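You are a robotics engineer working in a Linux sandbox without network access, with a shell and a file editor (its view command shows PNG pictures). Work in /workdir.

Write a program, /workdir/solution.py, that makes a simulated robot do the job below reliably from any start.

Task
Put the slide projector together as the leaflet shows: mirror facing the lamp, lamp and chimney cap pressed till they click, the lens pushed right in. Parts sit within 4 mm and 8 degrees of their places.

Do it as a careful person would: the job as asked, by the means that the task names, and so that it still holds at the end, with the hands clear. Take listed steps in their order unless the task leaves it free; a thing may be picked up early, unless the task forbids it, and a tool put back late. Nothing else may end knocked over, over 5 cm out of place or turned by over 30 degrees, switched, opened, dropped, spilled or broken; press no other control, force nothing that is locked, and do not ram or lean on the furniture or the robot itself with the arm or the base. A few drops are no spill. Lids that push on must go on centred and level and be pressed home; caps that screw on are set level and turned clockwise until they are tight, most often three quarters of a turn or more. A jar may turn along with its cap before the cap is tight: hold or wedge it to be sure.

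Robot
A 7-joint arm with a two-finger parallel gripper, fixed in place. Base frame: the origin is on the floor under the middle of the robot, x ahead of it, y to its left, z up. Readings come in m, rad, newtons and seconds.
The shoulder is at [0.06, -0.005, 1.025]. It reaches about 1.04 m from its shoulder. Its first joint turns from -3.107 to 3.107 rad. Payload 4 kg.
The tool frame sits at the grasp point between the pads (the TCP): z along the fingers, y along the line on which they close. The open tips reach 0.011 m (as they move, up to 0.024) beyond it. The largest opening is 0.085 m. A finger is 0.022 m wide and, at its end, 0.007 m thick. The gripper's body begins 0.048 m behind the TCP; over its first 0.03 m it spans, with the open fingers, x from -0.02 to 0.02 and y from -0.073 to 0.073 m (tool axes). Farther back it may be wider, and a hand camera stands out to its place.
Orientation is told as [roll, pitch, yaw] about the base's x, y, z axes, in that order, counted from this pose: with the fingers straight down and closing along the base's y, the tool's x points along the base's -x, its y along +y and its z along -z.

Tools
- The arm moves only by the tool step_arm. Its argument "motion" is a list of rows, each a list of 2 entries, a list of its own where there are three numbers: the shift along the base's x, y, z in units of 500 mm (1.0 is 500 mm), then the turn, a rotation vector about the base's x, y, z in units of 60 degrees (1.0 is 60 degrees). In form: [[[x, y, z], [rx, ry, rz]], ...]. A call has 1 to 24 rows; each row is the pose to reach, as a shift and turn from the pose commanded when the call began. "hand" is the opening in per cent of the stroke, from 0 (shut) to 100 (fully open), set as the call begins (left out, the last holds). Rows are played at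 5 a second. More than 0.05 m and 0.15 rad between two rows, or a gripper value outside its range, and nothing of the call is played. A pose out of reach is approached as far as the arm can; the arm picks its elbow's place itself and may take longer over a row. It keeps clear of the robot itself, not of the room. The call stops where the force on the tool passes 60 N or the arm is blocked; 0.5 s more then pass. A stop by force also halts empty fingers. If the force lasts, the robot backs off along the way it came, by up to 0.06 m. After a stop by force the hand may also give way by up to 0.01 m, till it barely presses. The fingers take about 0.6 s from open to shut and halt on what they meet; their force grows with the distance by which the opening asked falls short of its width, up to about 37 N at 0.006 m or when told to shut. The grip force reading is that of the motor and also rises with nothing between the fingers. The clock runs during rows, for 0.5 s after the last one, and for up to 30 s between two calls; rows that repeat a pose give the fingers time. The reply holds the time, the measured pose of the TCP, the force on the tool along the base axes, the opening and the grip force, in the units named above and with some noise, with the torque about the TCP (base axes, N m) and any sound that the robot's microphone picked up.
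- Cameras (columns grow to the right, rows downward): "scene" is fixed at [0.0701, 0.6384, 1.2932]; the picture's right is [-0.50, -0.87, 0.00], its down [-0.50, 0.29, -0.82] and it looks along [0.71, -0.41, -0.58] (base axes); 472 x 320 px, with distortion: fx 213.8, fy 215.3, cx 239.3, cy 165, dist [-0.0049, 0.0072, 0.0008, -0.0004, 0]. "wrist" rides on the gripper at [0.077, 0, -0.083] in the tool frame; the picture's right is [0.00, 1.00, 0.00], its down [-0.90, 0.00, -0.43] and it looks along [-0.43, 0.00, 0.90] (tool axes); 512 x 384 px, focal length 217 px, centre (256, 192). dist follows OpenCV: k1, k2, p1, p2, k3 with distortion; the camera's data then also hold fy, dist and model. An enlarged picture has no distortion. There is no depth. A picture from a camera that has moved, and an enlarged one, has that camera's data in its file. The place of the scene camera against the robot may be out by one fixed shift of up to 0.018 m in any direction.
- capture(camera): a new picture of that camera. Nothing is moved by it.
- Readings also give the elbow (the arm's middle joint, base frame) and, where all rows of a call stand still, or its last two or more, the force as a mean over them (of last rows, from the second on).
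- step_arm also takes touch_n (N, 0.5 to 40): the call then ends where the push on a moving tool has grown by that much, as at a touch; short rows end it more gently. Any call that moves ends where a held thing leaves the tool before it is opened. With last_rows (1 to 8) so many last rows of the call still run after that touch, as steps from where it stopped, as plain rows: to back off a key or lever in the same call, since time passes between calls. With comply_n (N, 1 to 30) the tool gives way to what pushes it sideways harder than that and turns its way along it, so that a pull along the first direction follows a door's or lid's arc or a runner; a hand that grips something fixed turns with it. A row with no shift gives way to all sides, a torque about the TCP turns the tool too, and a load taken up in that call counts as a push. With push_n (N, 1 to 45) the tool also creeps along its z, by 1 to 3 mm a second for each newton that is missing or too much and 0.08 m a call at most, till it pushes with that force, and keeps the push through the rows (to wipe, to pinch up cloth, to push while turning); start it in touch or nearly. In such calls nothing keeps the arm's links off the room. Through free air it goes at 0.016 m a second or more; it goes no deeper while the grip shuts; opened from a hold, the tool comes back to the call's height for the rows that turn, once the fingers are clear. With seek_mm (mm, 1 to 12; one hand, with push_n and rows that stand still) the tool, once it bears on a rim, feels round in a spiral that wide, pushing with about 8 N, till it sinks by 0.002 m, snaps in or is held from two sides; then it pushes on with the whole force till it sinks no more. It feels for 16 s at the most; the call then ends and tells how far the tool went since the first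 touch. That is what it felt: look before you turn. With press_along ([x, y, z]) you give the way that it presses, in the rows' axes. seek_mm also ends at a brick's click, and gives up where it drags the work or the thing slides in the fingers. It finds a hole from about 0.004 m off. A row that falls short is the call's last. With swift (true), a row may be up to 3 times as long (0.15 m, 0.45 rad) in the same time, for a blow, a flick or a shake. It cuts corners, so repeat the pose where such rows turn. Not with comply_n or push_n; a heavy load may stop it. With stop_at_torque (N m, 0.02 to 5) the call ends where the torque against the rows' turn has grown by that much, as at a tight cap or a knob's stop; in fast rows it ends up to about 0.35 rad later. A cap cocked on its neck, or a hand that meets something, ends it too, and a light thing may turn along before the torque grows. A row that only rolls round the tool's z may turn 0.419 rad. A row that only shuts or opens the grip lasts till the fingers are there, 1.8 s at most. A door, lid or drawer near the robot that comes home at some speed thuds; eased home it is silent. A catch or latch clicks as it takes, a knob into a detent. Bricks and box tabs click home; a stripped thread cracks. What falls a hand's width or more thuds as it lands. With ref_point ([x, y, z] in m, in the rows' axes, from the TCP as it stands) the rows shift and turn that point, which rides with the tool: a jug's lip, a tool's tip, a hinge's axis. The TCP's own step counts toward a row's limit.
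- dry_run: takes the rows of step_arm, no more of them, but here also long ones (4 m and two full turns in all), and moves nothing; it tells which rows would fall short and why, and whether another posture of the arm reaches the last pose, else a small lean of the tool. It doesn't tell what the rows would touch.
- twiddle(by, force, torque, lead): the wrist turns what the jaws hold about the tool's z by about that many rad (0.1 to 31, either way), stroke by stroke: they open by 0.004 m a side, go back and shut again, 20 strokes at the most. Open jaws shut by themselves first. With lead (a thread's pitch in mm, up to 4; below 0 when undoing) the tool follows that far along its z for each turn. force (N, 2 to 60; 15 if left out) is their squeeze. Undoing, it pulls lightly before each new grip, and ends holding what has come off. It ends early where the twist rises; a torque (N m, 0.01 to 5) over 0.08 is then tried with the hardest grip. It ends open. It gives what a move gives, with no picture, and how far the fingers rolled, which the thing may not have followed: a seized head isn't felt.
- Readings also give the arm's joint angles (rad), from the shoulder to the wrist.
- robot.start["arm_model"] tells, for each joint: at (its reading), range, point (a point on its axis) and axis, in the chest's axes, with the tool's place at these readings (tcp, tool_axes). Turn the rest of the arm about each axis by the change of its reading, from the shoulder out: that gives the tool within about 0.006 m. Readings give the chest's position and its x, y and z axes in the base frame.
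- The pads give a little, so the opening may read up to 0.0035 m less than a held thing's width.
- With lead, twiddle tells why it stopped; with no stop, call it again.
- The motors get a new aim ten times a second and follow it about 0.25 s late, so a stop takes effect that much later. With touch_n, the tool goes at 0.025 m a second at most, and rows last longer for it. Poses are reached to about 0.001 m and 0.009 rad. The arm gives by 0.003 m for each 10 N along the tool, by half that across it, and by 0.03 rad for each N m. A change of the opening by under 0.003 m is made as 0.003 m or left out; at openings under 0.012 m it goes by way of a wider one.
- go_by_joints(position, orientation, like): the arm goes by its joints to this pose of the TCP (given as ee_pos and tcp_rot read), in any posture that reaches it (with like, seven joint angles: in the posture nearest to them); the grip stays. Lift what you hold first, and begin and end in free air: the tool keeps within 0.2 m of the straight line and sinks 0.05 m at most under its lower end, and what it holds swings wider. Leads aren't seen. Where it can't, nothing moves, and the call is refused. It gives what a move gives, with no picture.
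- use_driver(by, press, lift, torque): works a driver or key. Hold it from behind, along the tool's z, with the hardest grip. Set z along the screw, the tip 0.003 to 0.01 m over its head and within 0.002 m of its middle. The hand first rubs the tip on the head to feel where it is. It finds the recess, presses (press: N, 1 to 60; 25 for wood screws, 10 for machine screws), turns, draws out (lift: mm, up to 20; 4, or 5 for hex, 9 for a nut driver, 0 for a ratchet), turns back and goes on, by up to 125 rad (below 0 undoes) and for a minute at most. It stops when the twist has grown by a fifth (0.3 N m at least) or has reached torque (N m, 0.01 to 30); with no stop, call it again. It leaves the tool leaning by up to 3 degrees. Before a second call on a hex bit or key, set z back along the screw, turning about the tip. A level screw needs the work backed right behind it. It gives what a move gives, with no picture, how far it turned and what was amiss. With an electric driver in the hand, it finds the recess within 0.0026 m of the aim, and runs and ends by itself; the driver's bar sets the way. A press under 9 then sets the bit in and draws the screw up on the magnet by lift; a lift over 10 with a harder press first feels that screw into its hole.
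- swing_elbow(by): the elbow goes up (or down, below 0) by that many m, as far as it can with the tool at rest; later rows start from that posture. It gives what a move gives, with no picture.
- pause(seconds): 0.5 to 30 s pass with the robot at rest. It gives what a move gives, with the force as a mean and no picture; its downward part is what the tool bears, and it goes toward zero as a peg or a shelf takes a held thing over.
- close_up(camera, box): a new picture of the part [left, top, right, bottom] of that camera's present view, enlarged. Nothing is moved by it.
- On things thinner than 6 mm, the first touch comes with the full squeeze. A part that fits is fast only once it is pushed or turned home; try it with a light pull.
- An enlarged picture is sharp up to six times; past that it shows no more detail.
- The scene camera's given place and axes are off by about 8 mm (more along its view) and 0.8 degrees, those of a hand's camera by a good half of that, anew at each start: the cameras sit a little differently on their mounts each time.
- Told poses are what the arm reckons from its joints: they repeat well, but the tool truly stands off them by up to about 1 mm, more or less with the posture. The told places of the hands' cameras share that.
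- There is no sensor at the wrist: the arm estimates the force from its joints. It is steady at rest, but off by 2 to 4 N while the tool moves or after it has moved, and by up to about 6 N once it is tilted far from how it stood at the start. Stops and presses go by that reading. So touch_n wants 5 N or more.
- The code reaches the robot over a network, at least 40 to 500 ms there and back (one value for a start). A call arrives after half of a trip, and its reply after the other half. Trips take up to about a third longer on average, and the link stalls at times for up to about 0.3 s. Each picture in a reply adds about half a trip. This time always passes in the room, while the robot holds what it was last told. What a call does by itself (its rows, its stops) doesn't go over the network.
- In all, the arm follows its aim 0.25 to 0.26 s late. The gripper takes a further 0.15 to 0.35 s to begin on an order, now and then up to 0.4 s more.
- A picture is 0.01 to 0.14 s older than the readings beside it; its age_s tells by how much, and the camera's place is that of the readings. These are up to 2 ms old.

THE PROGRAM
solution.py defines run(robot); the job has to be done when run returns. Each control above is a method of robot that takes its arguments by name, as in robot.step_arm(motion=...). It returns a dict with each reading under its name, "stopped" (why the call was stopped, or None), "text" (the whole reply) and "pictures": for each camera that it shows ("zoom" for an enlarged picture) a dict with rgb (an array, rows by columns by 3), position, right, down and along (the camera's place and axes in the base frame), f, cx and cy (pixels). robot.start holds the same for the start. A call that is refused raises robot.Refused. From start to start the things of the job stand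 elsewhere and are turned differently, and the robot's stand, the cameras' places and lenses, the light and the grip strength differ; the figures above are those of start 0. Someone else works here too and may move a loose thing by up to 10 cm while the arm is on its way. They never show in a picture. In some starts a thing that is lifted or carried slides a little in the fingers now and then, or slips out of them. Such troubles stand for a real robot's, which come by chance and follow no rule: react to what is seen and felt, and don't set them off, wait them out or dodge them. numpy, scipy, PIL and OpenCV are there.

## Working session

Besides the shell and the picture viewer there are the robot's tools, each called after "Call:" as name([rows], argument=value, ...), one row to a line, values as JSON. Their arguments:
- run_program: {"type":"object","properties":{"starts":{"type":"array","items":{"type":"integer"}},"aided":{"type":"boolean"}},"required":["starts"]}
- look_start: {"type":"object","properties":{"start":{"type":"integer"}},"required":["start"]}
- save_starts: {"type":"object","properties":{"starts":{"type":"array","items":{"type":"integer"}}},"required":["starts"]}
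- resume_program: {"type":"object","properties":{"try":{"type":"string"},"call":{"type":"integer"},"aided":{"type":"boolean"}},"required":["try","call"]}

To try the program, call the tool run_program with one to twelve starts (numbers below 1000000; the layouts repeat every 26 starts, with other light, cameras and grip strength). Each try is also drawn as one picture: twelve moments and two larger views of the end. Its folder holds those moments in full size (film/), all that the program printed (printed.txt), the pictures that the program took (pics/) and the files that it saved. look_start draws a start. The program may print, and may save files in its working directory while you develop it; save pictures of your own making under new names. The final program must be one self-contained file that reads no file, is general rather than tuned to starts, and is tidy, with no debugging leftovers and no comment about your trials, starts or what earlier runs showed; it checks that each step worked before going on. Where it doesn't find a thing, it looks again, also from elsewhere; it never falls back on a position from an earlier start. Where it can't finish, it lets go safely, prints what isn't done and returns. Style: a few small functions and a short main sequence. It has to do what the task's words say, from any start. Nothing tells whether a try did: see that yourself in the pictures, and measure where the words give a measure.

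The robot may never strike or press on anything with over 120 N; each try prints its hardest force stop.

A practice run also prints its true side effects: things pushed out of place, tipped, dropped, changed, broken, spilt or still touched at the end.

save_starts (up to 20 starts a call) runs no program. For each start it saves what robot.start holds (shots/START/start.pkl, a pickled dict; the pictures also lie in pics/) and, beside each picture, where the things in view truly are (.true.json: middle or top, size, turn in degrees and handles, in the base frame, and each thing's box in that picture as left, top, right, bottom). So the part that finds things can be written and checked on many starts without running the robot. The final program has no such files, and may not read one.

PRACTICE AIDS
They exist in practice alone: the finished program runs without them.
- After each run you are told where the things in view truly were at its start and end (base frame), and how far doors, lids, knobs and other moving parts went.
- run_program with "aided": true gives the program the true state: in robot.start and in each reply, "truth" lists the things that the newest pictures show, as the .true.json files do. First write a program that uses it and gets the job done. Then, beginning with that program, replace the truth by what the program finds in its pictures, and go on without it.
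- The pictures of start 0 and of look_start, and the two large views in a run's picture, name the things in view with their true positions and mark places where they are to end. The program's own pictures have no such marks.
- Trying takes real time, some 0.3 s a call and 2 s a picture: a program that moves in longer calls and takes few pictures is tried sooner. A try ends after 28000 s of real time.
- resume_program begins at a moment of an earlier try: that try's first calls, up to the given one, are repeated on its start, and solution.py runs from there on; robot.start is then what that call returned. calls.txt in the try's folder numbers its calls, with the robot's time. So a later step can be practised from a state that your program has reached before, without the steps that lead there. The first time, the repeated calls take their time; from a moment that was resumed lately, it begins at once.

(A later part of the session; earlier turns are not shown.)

```bash
cd /workdir && ls && wc -l src/* && ls runs | tail -20
```

```text
__pycache__
a.txt
ag.py
cl.py
cm.py
col.py
col2.py
cr.py
data.py
dbg.py
dbg1.py
dm.py
drop.py
e1.py
e2.py
e3.py
e4.py
e5.py
e6.py
ed.py
fr.py
grip0.py
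hx.py
ih.py
ih0.pkl
ih1.pkl
kin.py
lg.sh
lib.py
lib0.py
lib1.py
m1.png
m14.png
m2.png
m32.png
mb.png
mc.png
meas.py
meas2.py
meas3.py
meas4.py
meas5.py
meas6.py
meas7.py
meas8.py
meas9.py
mh.png
mk.sh
ml.png
mo.png
mont.py
mount13.pkl
ms.png
o1.txt
o2.txt
ortho.py
pa.txt
pb.txt
pics
pt.py
runs
shots
sk.py
solution.py
src
start0
sv.py
t1.py
t2.py
t3.py
t3b.py
t4.py
t5.py
t6.py
tab.py
tab2.py
tab3.py
v0.pkl
v1.pkl
vis0.py
vt.py
z1.py
z2.py
z3.py
  217 src/a_geom.py
   76 src/b_models.py
  308 src/c_vision.py
  125 src/d_arm.py
  152 src/e_kit.py
  205 src/f_scene.py
  136 src/g_plan.py
  413 src/h_steps.py
 1632 total
026_start8
026_start9
027_start1
027_start15
027_start16
027_start6
028_start10
028_start15
028_start16
028_start17
028_start20
028_start21
028_start22
028_start24
028_start25
028_start3
028_start7
028_start8
029_start21
030_start21
```

```bash
cd /workdir && cat src/g_plan.py src/h_steps.py
```

```text
# ---------------------------------------------------------------- planning grips and ways

# A way to hold a part: the tool's pose in the part's frame, and the width between the pads.
Hold = namedtuple("Hold", "tool width cost")
Move = namedtuple("Move", "hold seat cost")


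def raised(T, height):
    return pose(height * Z) @ T


def clearance(bodies, obstacles):
    """The least distance from the bodies to the obstacles and the table, as far as it matters."""
    gaps = [apply(A, shape.corners)[:, 2].min() - TABLE for shape, A in bodies]
    for (shape, A), (other, B) in product(bodies, obstacles):
        points = apply(inv(B) @ A, shape.cloud)
        near = np.all((points > other.low - 40) & (points < other.high + 40), 1)
        if near.any():
            gap = min(other.distance(points[near]).min(), shape.distance(apply(inv(A) @ B, other.cloud)).min())
            gaps.append(gap - 12 * (other is LEAFLET))
    return min(gaps)


@lru_cache(maxsize=None)
def holds(grips, firm=True):
    """Every way to use these grips: turned, tilted, less deep or, unless firm, with a corner of the pads."""
    found = []
    for point, width, bite, yaws, cost in grips:
        bites = [(0, share * bite) for share in (1, 0.7, 0.5, 0.3)] + [(side * 9, 2) for side in (-1, 1) if not firm]
        for yaw, tilt, (offset, depth) in product(yaws, range(-135, 136, 15), bites):
            tool = pose(point) @ turned(Z, yaw) @ DOWN @ turned(Y, tilt) @ pose((offset, 0, depth - tip_depth(width)))
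            found.append(Hold(tool, width, cost + 0.05 * (bite - depth + abs(offset))))
    return found


def strain(tools):
    """How awkward these tool poses are: leaning, the camera low, the arm near its limits."""
    room = np.minimum(slack(tools), slack(raised(tools, 45)))
    slope, lean = abs(tools[..., 2, 1]), np.arccos(np.clip(-tools[..., 2, 2], -1, 1))
    cost = lean ** 2 + 2 * slope ** 2 + np.maximum(-tools[..., 2, 0], 0) + 2 * np.maximum(0.4 - room, 0)
    return np.where((room > 0.05) & (slope < 0.6) & (lean < 1.5), cost, np.inf)


def approach(tool):
    """The way, as nearly up as can be, by which the open fingers leave what is between them."""
    return unit(Z - tool[:3, 1] * tool[2, 1])


def opening(tool, width, obstacles):
    """The widest opening with which the hand can come to this pose and leave it, or None."""
    if clearance([(hand(round(width)), tool)], []) > 0.8:
        for wide in (width + 14, width + 8, width + 4):
            shape = hand(int(np.ceil(wide)))
            if all(clearance([(shape, pose(gap * approach(tool)) @ tool)], obstacles) > 1.4 for gap in (0, 20, 45)):
                return wide
    return None


def way_out(shape, T, hold, out, obstacles):
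    """How far a held part has to go from T in this direction to be in the clear, or None."""
    for gap in range(12, 130, 6):
        at = pose(gap * out) @ T
        if slack(at @ hold.tool) < 0.03 or clearance([(hand(round(hold.width)), at @ hold.tool)], obstacles) < 1.4:
            break
        if gap > 20 and clearance([(shape, at)], obstacles) > 7:
            return gap
    return None


def choose(shape, options, start, seats, obstacles, whim):
    """The easiest move, if any, by which one of the holds takes a part from its start to one of the seats.

    The start is None if the part is held already. The first seat is preferred. Whim adds
    chance to the choice, so that a step that failed is tried in another way.
    """
    def fits(hold, at):
        return (opening(at.pose @ hold.tool, hold.width, obstacles + [(shape, at.pose)])
                and way_out(shape, at.pose, hold, at.out, obstacles))

    tools, liftable = np.array([hold.tool for hold in options]), {}
    costs = strain(np.array([seat.pose for seat in seats]) @ tools[:, None]) + 0.8 * (np.arange(len(seats)) > 0)
    costs += np.array([hold.cost + RANDOM.uniform(0, whim) for hold in options])[:, None]
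    if start is not None:
        costs += strain(start.pose @ tools)[:, None]
    for i, j in zip(*np.unravel_index(np.argsort(costs, None)[:np.isfinite(costs).sum()], costs.shape)):
        if i not in liftable:
            liftable[i] = start is None or fits(options[i], start)
        if liftable[i] and fits(options[i], seats[j]):
            return Move(options[i], seats[j], costs[i, j])
    return None


def carried(load, T):
    return [(shape, T @ place) for shape, place in load]


def passable(poses, load, obstacles, margin):
    """Whether the arm can take the load through the poses, keeping as far off things as at the ends."""
    margin = min(margin, *[clearance(carried(load, T), obstacles) - 1 for T in (poses[0], poses[-1])])
    steps = path(poses, 12)
    return (slack(steps).min() > min(0.02, slack(poses[0]) - 0.02)
            and all(clearance(carried(load, T), obstacles) > margin for T in steps))


def above(T, load, obstacles, extra=0):
    """A pose over T, drawn in or leant as the reach demands, from which the load passes over everything."""
    top = max(apply(B, shape.corners)[:, 2].max() for shape, B in obstacles if shape is not LEAFLET)
    (lean, yaw), outward = lean_and_yaw(T), turned(Z, azimuth(T[:3, 3]))[:3, 0]
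    changes = product((0, 20, 50, 100, 200), (0, 5, 10, 20), (0, 0.2, 0.5, 1))
    for pull, tip, ease in sorted(changes, key=lambda sizes: np.dot(sizes, (1, 3, 100))):
        over = pose(T[:3, 3] - pull * outward, (1 - ease) * lean + tip * DEG * np.cross(outward, Z))
        over = over @ pose(turn=yaw * Z) @ DOWN
        lowest = min(apply(A, shape.corners)[:, 2].min() for shape, A in carried(load, over))
        over = raised(over, max(top + 20 + extra - lowest, 0))
        if (slack(over) > 0.1 and clearance(carried(load, over), obstacles) > 15
                and passable([T, over], load, obstacles, 8)):
            return over
    raise Trouble("there is no room over the work")


def route(start, goal, load, obstacles):
    """The poses by which the load gets from start to goal without touching anything."""
    def inside(T):
        place = SHOULDER + 450 * turned(Z, azimuth(T[:3, 3]))[:3, 0]
        return pose((*place[:2], T[2, 3] + 20), lean_and_yaw(T)[1] * Z) @ DOWN

    if passable([start, goal], load, obstacles, 8 if norm((goal - start)[:2, 3]) < 90 else 25):
        return [goal]
    for extra in (0, 30, 70, 130):
        first, last = (above(T, load, obstacles, extra) for T in (start, goal))
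        for vias in [first, last], [first, inside(first), inside(last), last]:
            if passable(vias, load, obstacles, 15):
                return [*vias, goal]
    raise Trouble("there is no clear way")


# ---------------------------------------------------------------- doing the work

ATTEMPTS, ROUNDS = 8, 3
NEAR_BOX, PAD_BOX = [96, 84, 416, 324], [128, 192, 384, 384]
LOOKOUTS = [(520, -270, 1230, 20), (640, -180, 1250, 32), (640, 180, 1250, 32), (520, 270, 1230, 20)]


class Builder:
    """Looks at the table and handles the parts."""

    def __init__(self, robot):
        self.robot, self.arm, self.scene = robot, Arm(robot), Scene()
        self.camera = Camera(robot.start["pictures"]["wrist"], self.arm.pose)
        self.sample, self.taken_at, self.whim, self.pulls = None, None, 0, 0

    @property
    def held(self):
        return next((part for part in self.scene.parts if part.holder is self.arm), None)

    @property
    def load(self):
        """The bodies that move with the tool, in its frame."""
        held = [(self.held.shape, self.held.place)] if self.held else []
        return [(hand(round(self.arm.width)), np.eye(4))] + held

    def picture(self, box=None):
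        if box:
            return self.robot.close_up(camera="wrist", box=box)["pictures"]["zoom"]
        return self.robot.capture(camera="wrist")["pictures"]["wrist"]

    def view(self, picture, held=()):
        """A picture with the gripper and these held bodies blanked out."""
        view = View(self.camera, picture)
        return view.without(solids_of(carried([(gripper(round(self.arm.width)), np.eye(4)), *held], view.tool)))

    def look(self, box=NEAR_BOX):
        view = self.view(self.picture(box))
        self.arm.pose = view.tool
        return view

    def travel(self, goal):
        """Goes to a pose by a clear way, the last stretch gently."""
        *vias, goal = route(self.arm.aim, goal, self.load, self.scene.standing())
        if norm((goal - (vias or [self.arm.aim])[-1])[:3, 3]) > 120:
            vias.append(glide((vias or [self.arm.aim])[-1], goal, 10)[-8])
        if vias:
            self.arm.move(*vias)
        self.arm.move(goal, touch_n=14)

    def viewpoint(self, T, thing):
        """The first pose at or round T from which the thing shows well, or else the best."""
        scene, sights = self.scene, []
        view = self.sample.without(solids_of([(gripper(round(self.arm.width)), self.sample.tool)]))
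        shifts = [0 * X] + [gap * side for gap in (50, 100, 160) for side in circle(8)]
        for yaw, shift in product((0, 50, -50, 100, -100), shifts):
            tool = nudge(T, np.r_[shift, yaw * DEG * Z])
            if not sights or (slack(tool) > 0.1 and clearance(carried(self.load, tool), scene.standing()) > 15):
                others = carried(self.load[1:], tool) + scene.standing(thing)
                sights.append((visibility(view.seen_from(tool), scene.group(thing), thing.pose, others), tool))
                if sights[-1][0] > 0.15 * norm(thing.shape.high - thing.shape.low):
                    break
        return max(sights, key=lambda sight: sight[0])[1]

    def fly(self, T):
        self.arm.move(*route(self.arm.aim, T, self.load, self.scene.standing()))

    def hover(self, T, thing):
        """Goes high over a pose, or to where the thing shows better, and looks round."""
        over = above(T, self.load, self.scene.standing())
        self.fly(self.viewpoint(over, thing.carriers[-2]) if thing else over)
        self.arm.raise_elbow()
        view = self.look(None)
        self.scene.watch(view)
        if thing:
            self.scene.track(view, thing)
        return view

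    def survey(self):
        """Looks over the whole table from above; gives the views."""
        if not self.held:
            self.arm.grip(FULL_OPENING)
        pictures = []
        for *place, lean in LOOKOUTS:
            place = place + self.whim * RANDOM.uniform(-40, 40, 3)
            tool = facing(place, lean, 180) @ pose(-self.camera.told[:3, 3])
            if not pictures:
                self.arm.swing_to(tool)
            self.arm.move(tool)
            pictures.append(self.picture())
        self.camera.balance(pictures)
        self.sample = View(self.camera, pictures[0])
        return [self.view(picture, self.load[1:]) for picture in pictures]

    def look_round(self, point, box=None):
        """Views of what is round a point, from three sides."""
        views, depth = [], max(apply(T, shape.corners)[:, 2].max() for shape, T in self.load)
        for yaw in (100, 180, 260):
            tools = [facing(point, lean, yaw) @ pose(-(130 + depth) * Z) for lean in (10, 20, 30, 40, 50)]
            tool = next((tool for tool in tools if slack(tool) > 0.15), None)
            if tool is not None:
                self.fly(above(tool, self.load, self.scene.standing()))
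                views.append(self.view(self.picture(box), self.load[1:]))
        return views

    def take_stock(self, views):
        """Finds whatever has moved or is missing, looking closely where a part was last seen."""
        scene = self.scene
        scene.check(views)
        for thing in sorted(scene.things, key=lambda thing: -norm(thing.shape.high - thing.shape.low)):
            if not thing.holder:
                close = self.look_round((*thing.last_seen[:2], TABLE + 50)) if thing.fallen else []
                needed = thing is scene.base or any(thing in part.carriers for part in scene.parts)
                if not scene.find(views + close, thing) and needed:
                    raise Trouble(f"the {thing.name} is not in sight")

    def get_bearings(self):
        """Finds the camera's true place on the hand, and everything on the table."""
        scene, views = self.scene, self.survey()
        pad_view = View(self.camera, self.picture(PAD_BOX))
        find_pads(pad_view)
        scene.map_table(views)
        scene.find(views, scene.leaflet)
        if not scene.find(views, scene.base):
            raise Trouble("the base is not in sight")
        close = self.look_round(apply(scene.base.pose, DECK * Z), NEAR_BOX)
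        scene.base.settle(calibrate(pad_view, views + close, scene.base.pose))
        for view in close:
            scene.track(view, scene.base)
        self.take_stock(views)

    def best_move(self, part, start, seats, firm):
        """The easiest move of the part into one of the seats, from where it is or from another seat."""
        options = holds(part.grips, firm)
        if start is self.held:
            start, options = None, [Hold(inv(part.place), self.arm.width, 0)]
        return choose(part.shape, options, start, seats, self.scene.standing(part), self.whim)

    def stopovers(self, part):
        """Seats in which the part can be put down to be taken anew: in its packing, then on the table."""
        scene = self.scene
        yield part.packing.turns((0, 180)) if part.packing and part.packing.holder.holder else []
        rests = [rest for rest in (resting(part.shape, turn) for turn in ANY_SIDE) if steady(part.shape, rest)]
        rests = sorted(rests, key=lambda rest: -rest[2, :3] @ part.pose[2, :3])[:1 if part.settled else 2]
        yield [Seat(scene.table, pose(spot) @ turned(Z, yaw) @ rest)
               for spot in scene.free_spots(part) for yaw in ROUND[::2] for rest in rests]

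    def plan(self, part, firm):
        """The part's next move: home, or to a stopover from which it can get home, or at least to lie flat."""
        homes = part.home.release.turns(part.twins)
        direct = self.best_move(part, part, homes, firm)
        if direct:
            return direct
        for seats in self.stopovers(part):
            moves = [move for seat in seats if (move := self.best_move(part, part, [seat], firm))]
            useful = [move._replace(cost=move.cost + 2 * onward.cost) for move in moves
                      if (onward := self.best_move(part, move.seat, homes, firm))]
            if useful:
                return min(useful, key=lambda move: move.cost)
        return None if firm or part.settled else min(moves, key=lambda move: move.cost, default=None)

    def grasp(self, thing, hold):
        """Closes the fingers on a thing with this hold."""
        arm, scene, up = self.arm, self.scene, approach(thing.pose @ hold.tool)

        def tool(gap):
            return pose(gap * up) @ thing.pose @ hold.tool

        self.hover(tool(30), thing)
        arm.grip(opening(tool(0), hold.width, scene.standing()) or hold.width + 4)
        self.travel(tool(30))
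        scene.track(self.look(), thing)
        arm.move(tool(22), tool(0), touch_n=10)
        arm.grip(0)

    def let_go(self, *but):
        """Opens the fingers as far as there is room, and draws them off."""
        arm = self.arm
        arm.grip(opening(arm.pose, arm.width, self.scene.standing(*but)) or arm.width + 4)
        arm.move(pose(40 * approach(arm.pose)) @ arm.aim, stride=12)

    def pick(self, part, hold):
        """Takes the part with this hold and lifts it clear."""
        arm, scene = self.arm, self.scene
        self.grasp(part, hold)
        if abs(arm.width - hold.width) > 1.5 + 0.08 * hold.width:
            self.let_go(part)
            part.lose()
            raise Trouble(f"the fingers did not get the {part.name}")
        out, part.holder, part.place, self.taken_at = part.out, arm, inv(hold.tool), arm.aim
        gap = way_out(part.shape, part.pose, hold, out, scene.standing()) or 45
        arm.move(pose(gap * out) @ arm.aim, stride=8)

    def put_back(self):
        """Lowers whatever the fingers hold to where they took it, and lets go."""
        arm, part = self.arm, self.held
        self.travel(raised(self.taken_at, 70))
        arm.reach(self.taken_at, touch_n=6)
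        part.lose()
        self.let_go()

    def check_hold(self, views, expected):
        """Sees how far the part has slipped in the fingers, by views that have different things behind it."""
        down = -self.taken_at[2, :3]
        freedom = spread((0.7, 0.3, 2.5), (0.5, 0.7, 0.5), pose(turn=np.arctan2(down[0], down[2]) * Y), expected[:3, 3])
        seen = fit([view.seen_from(np.eye(4)) for view in views], self.held.shape, expected, freedom, widths=(1, 3))
        if views[1:] and seen.agreement < 0.24:
            self.put_back()
            raise Trouble("the part has turned in the fingers")
        self.held.place = seen.pose

    def put(self, part, seat):
        """Carries the held part to a seat, pushes it in and lets go."""
        arm, scene = self.arm, self.scene

        def tool(gap):
            return pose(gap * seat.out) @ seat.pose @ inv(part.place)

        holder = seat.holder if seat.depth else None
        gap = way_out(part.shape, seat.pose, Hold(inv(part.place), arm.width, 0), seat.out, scene.standing())
        if not gap:
            raise Trouble(f"the {part.name} has shifted in the fingers")
        gripped, views = part.place, [self.hover(tool(gap), holder)]
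        self.check_hold(views, gripped)
        self.travel(tool(gap))
        views.append(self.look())
        self.check_hold(views, gripped)
        if holder:
            scene.track(views[-1], holder)
        arm.move(tool(seat.depth + 4), touch_n=8)
        self.insert(part, seat)
        part.settle(part.pose if seat.depth else seat.pose, seat.holder)
        part.level = part.shape is not LENS or seat.depth > 0
        self.let_go(part)

    def insert(self, part, seat):
        """Pushes the held part into the seat, feeling for the way in if it lands on the rim."""
        arm, out = self.arm, seat.out

        def gap():
            return (part.pose - seat.pose)[:3, 3] @ out

        def advance(force):
            arm.reach(pose(-(gap() + 2) * out) @ arm.aim, touch_n=force)

        def home():
            return arm.clicks > clicks or gap() < (-9 if part.clicks else 0.3)

        clicks, halfway = arm.clicks, max(seat.depth / 2, 3)
        advance(7)
        if not seat.depth:
            return
        if gap() > halfway:
            arm.push(-out, 10, rows=2, seek_mm=4)
        if gap() < halfway and out[2] < 0.5:
            advance(part.force)
        elif gap() < halfway:
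            lever = norm(np.cross(apply(part.pose, part.crown) - arm.pose[:3, 3], out))
            arm.press(-out, 10 if lever > 45 else min(part.force, 30), home)
        part.clicked = part.clicks and arm.clicks > clicks
        if not (part.clicked or -9 < gap() < halfway):
            arm.move(pose((seat.depth + 15 - gap()) * out) @ arm.aim, stride=8)
            raise Trouble(f"the {part.name} does not go in")

    def hold_on(self, thing, grip):
        """The easiest hold with this grip on a thing that stays where it is."""
        options = holds((grip,))
        costs = strain(thing.pose @ [hold.tool for hold in options]) + [hold.cost for hold in options]
        for i in np.argsort(costs)[:np.isfinite(costs).sum()]:
            if opening(thing.pose @ options[i].tool, grip.width, self.scene.standing()):
                return options[i]
        raise Trouble(f"the fingers cannot get at the {thing.name}")

    def press(self, part):
        """Presses a part home with the shut fingertips."""
        arm, scene = self.arm, self.scene
        hold = self.hold_on(part, Grip(tuple(part.crown + 3 * Z), 0, 0, ROUND))
        arm.grip(0)
        self.travel(raised(part.pose @ hold.tool, 20))
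        scene.track(self.look(), part.holder)
        arm.move(raised(part.pose @ hold.tool, 8))
        arm.reach(raised(arm.aim, -35), touch_n=6)
        clicks, home = arm.clicks, apply(part.home.pose, part.crown)[2]

        def proud():
            return apply(arm.pose, gripper(0).corners)[:, 2].min() - home

        arm.press(-Z, part.force, lambda: arm.clicks > clicks if part.clicks else proud() < 1)
        part.clicked |= arm.clicks > clicks
        part.settle(raised(part.pose, proud() - part.misfit[1]))
        arm.move(raised(arm.aim, 40), stride=12)
        if not part.entered:
            part.lose()
            raise Trouble(f"the {part.name} is not under the fingers")

    def pinch(self, lens):
        """Squeezes the lens home against its standard, where a push would only shift the base."""
        base, front = self.scene.base, apply(lens.place, lens.crown)[0]
        self.grasp(base, self.hold_on(base, Grip(((85.4 + front) / 2, 0, 70), front - 85.4, 6, FACES)))
        self.arm.grip(0)
        self.let_go(base)

    def far_off(self, part, pulls):
        """Whether the part's home is near the end of the reach, and the base may be drawn in once more."""
        return not self.held and self.pulls < pulls and norm((part.home.pose[:3, 3] - SHOULDER)[:2]) > 680

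    def draw_base_nearer(self):
        """Slides the base a little towards the robot by its standard."""
        arm, base = self.arm, self.scene.base
        self.pulls += 1
        self.grasp(base, self.hold_on(base, Grip((108, 0, 76), 51.2, 8, ACROSS)))
        place = inv(arm.pose) @ base.pose
        arm.move(pose(-26 * turned(Z, azimuth(base.pose[:3, 3]))[:3, 0]) @ arm.aim, stride=4)
        base.settle(pose((arm.pose @ place - base.pose)[:3, 3] * (1, 1, 0)) @ base.pose)
        self.let_go(base)
        self.hover(arm.aim, base)

    def inspect(self, part):
        """Sees how a part sits in its home."""
        view, home = self.look(), part.nearest_home.pose
        self.scene.track(view, part.holder)
        guesses = [home, pose(part.misfit[1] * part.out) @ home, part.pose]
        self.scene.follow(view, part, guesses, spread((0.7, 0.7, 1.5), 1.5, home), 0.1)

    def advance(self, part):
        """Takes a part a step nearer to its home."""
        move = self.plan(part, True) or (not self.far_off(part, 2) and self.plan(part, False))
        if not move and self.far_off(part, 5):
            return self.draw_base_nearer()
        if not move:
            raise Trouble(f"there is no way to hold the {part.name}")
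        if not self.held:
            self.pick(part, move.hold)
        self.put(part, move.seat)
        if move.seat.holder is part.home.holder:
            self.inspect(part)
            if not part.entered:
                raise Trouble(f"the {part.name} sits askew")

    def install(self, part):
        """Brings one part home."""
        while not part.entered:
            self.advance(part)
        if not part.seated:
            (self.pinch if part.shape is LENS else self.press)(part)
            self.inspect(part)
        if not part.seated:
            raise Trouble(f"the {part.name} is not right home")
        part.place = part.nearest_home.place

    def rise(self):
        """Takes the hand up and out of the work."""
        arm, obstacles = self.arm, self.scene.standing()
        try:
            over = above(arm.aim, self.load, obstacles, 40) if obstacles else arm.aim
        except Trouble:
            over = raised(arm.aim, 100)
        arm.reach(over)
        place = SHOULDER + 450 * turned(Z, azimuth(arm.aim[:3, 3]))[:3, 0] + 50 * Z
        arm.move(pose(place, lean_and_yaw(arm.aim)[1] * Z) @ DOWN)

    def recover(self, attempt):
        """Looks afresh at what the hand holds and where everything is; now and then it tries a new grip."""
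        if self.held:
            self.arm.grip(0)
            if self.arm.width < 1.5:
                self.held.lose()
            elif attempt % 3 == 0:
                self.put_back()
        self.rise()
        if self.scene.top is not None:
            self.take_stock(self.survey())

    def persist(self, step, *args):
        """Does a step, and after a trouble looks round and tries it again in another way."""
        for attempt in range(ATTEMPTS):
            self.whim = min(0.3 * max(attempt - 1, 0), 1)
            try:
                if attempt:
                    self.recover(attempt)
                return step(*args)
            except (Trouble, self.robot.Refused) as trouble:
                print(f"Trouble: {trouble}")
        raise Trouble("it failed too often")

    def look_over(self):
        """Checks from three sides that what has been put in is still there."""
        self.take_stock(self.look_round(apply(self.scene.base.pose, DECK * Z)))

    def to_do(self):
        return [part for part in self.scene.parts if not part.seated]

    def stand_clear(self):
        """Empties the hand, if need be, and takes it away from the work."""
        for step in [self.put_back] * bool(self.held) + [self.rise]:
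            with suppress(Trouble, self.robot.Refused):
                step()


def run(robot):
    builder = Builder(robot)
    with suppress(Trouble):
        builder.persist(builder.get_bearings)
        for _ in range(ROUNDS):
            for part in builder.to_do():
                builder.persist(builder.install, part)
            builder.persist(builder.look_over)
            if not builder.to_do():
                break
    builder.stand_clear()
    left = ", ".join(part.name for part in builder.to_do())
    print(f"Not in place: {left}." if left else "The projector is put together.")
```

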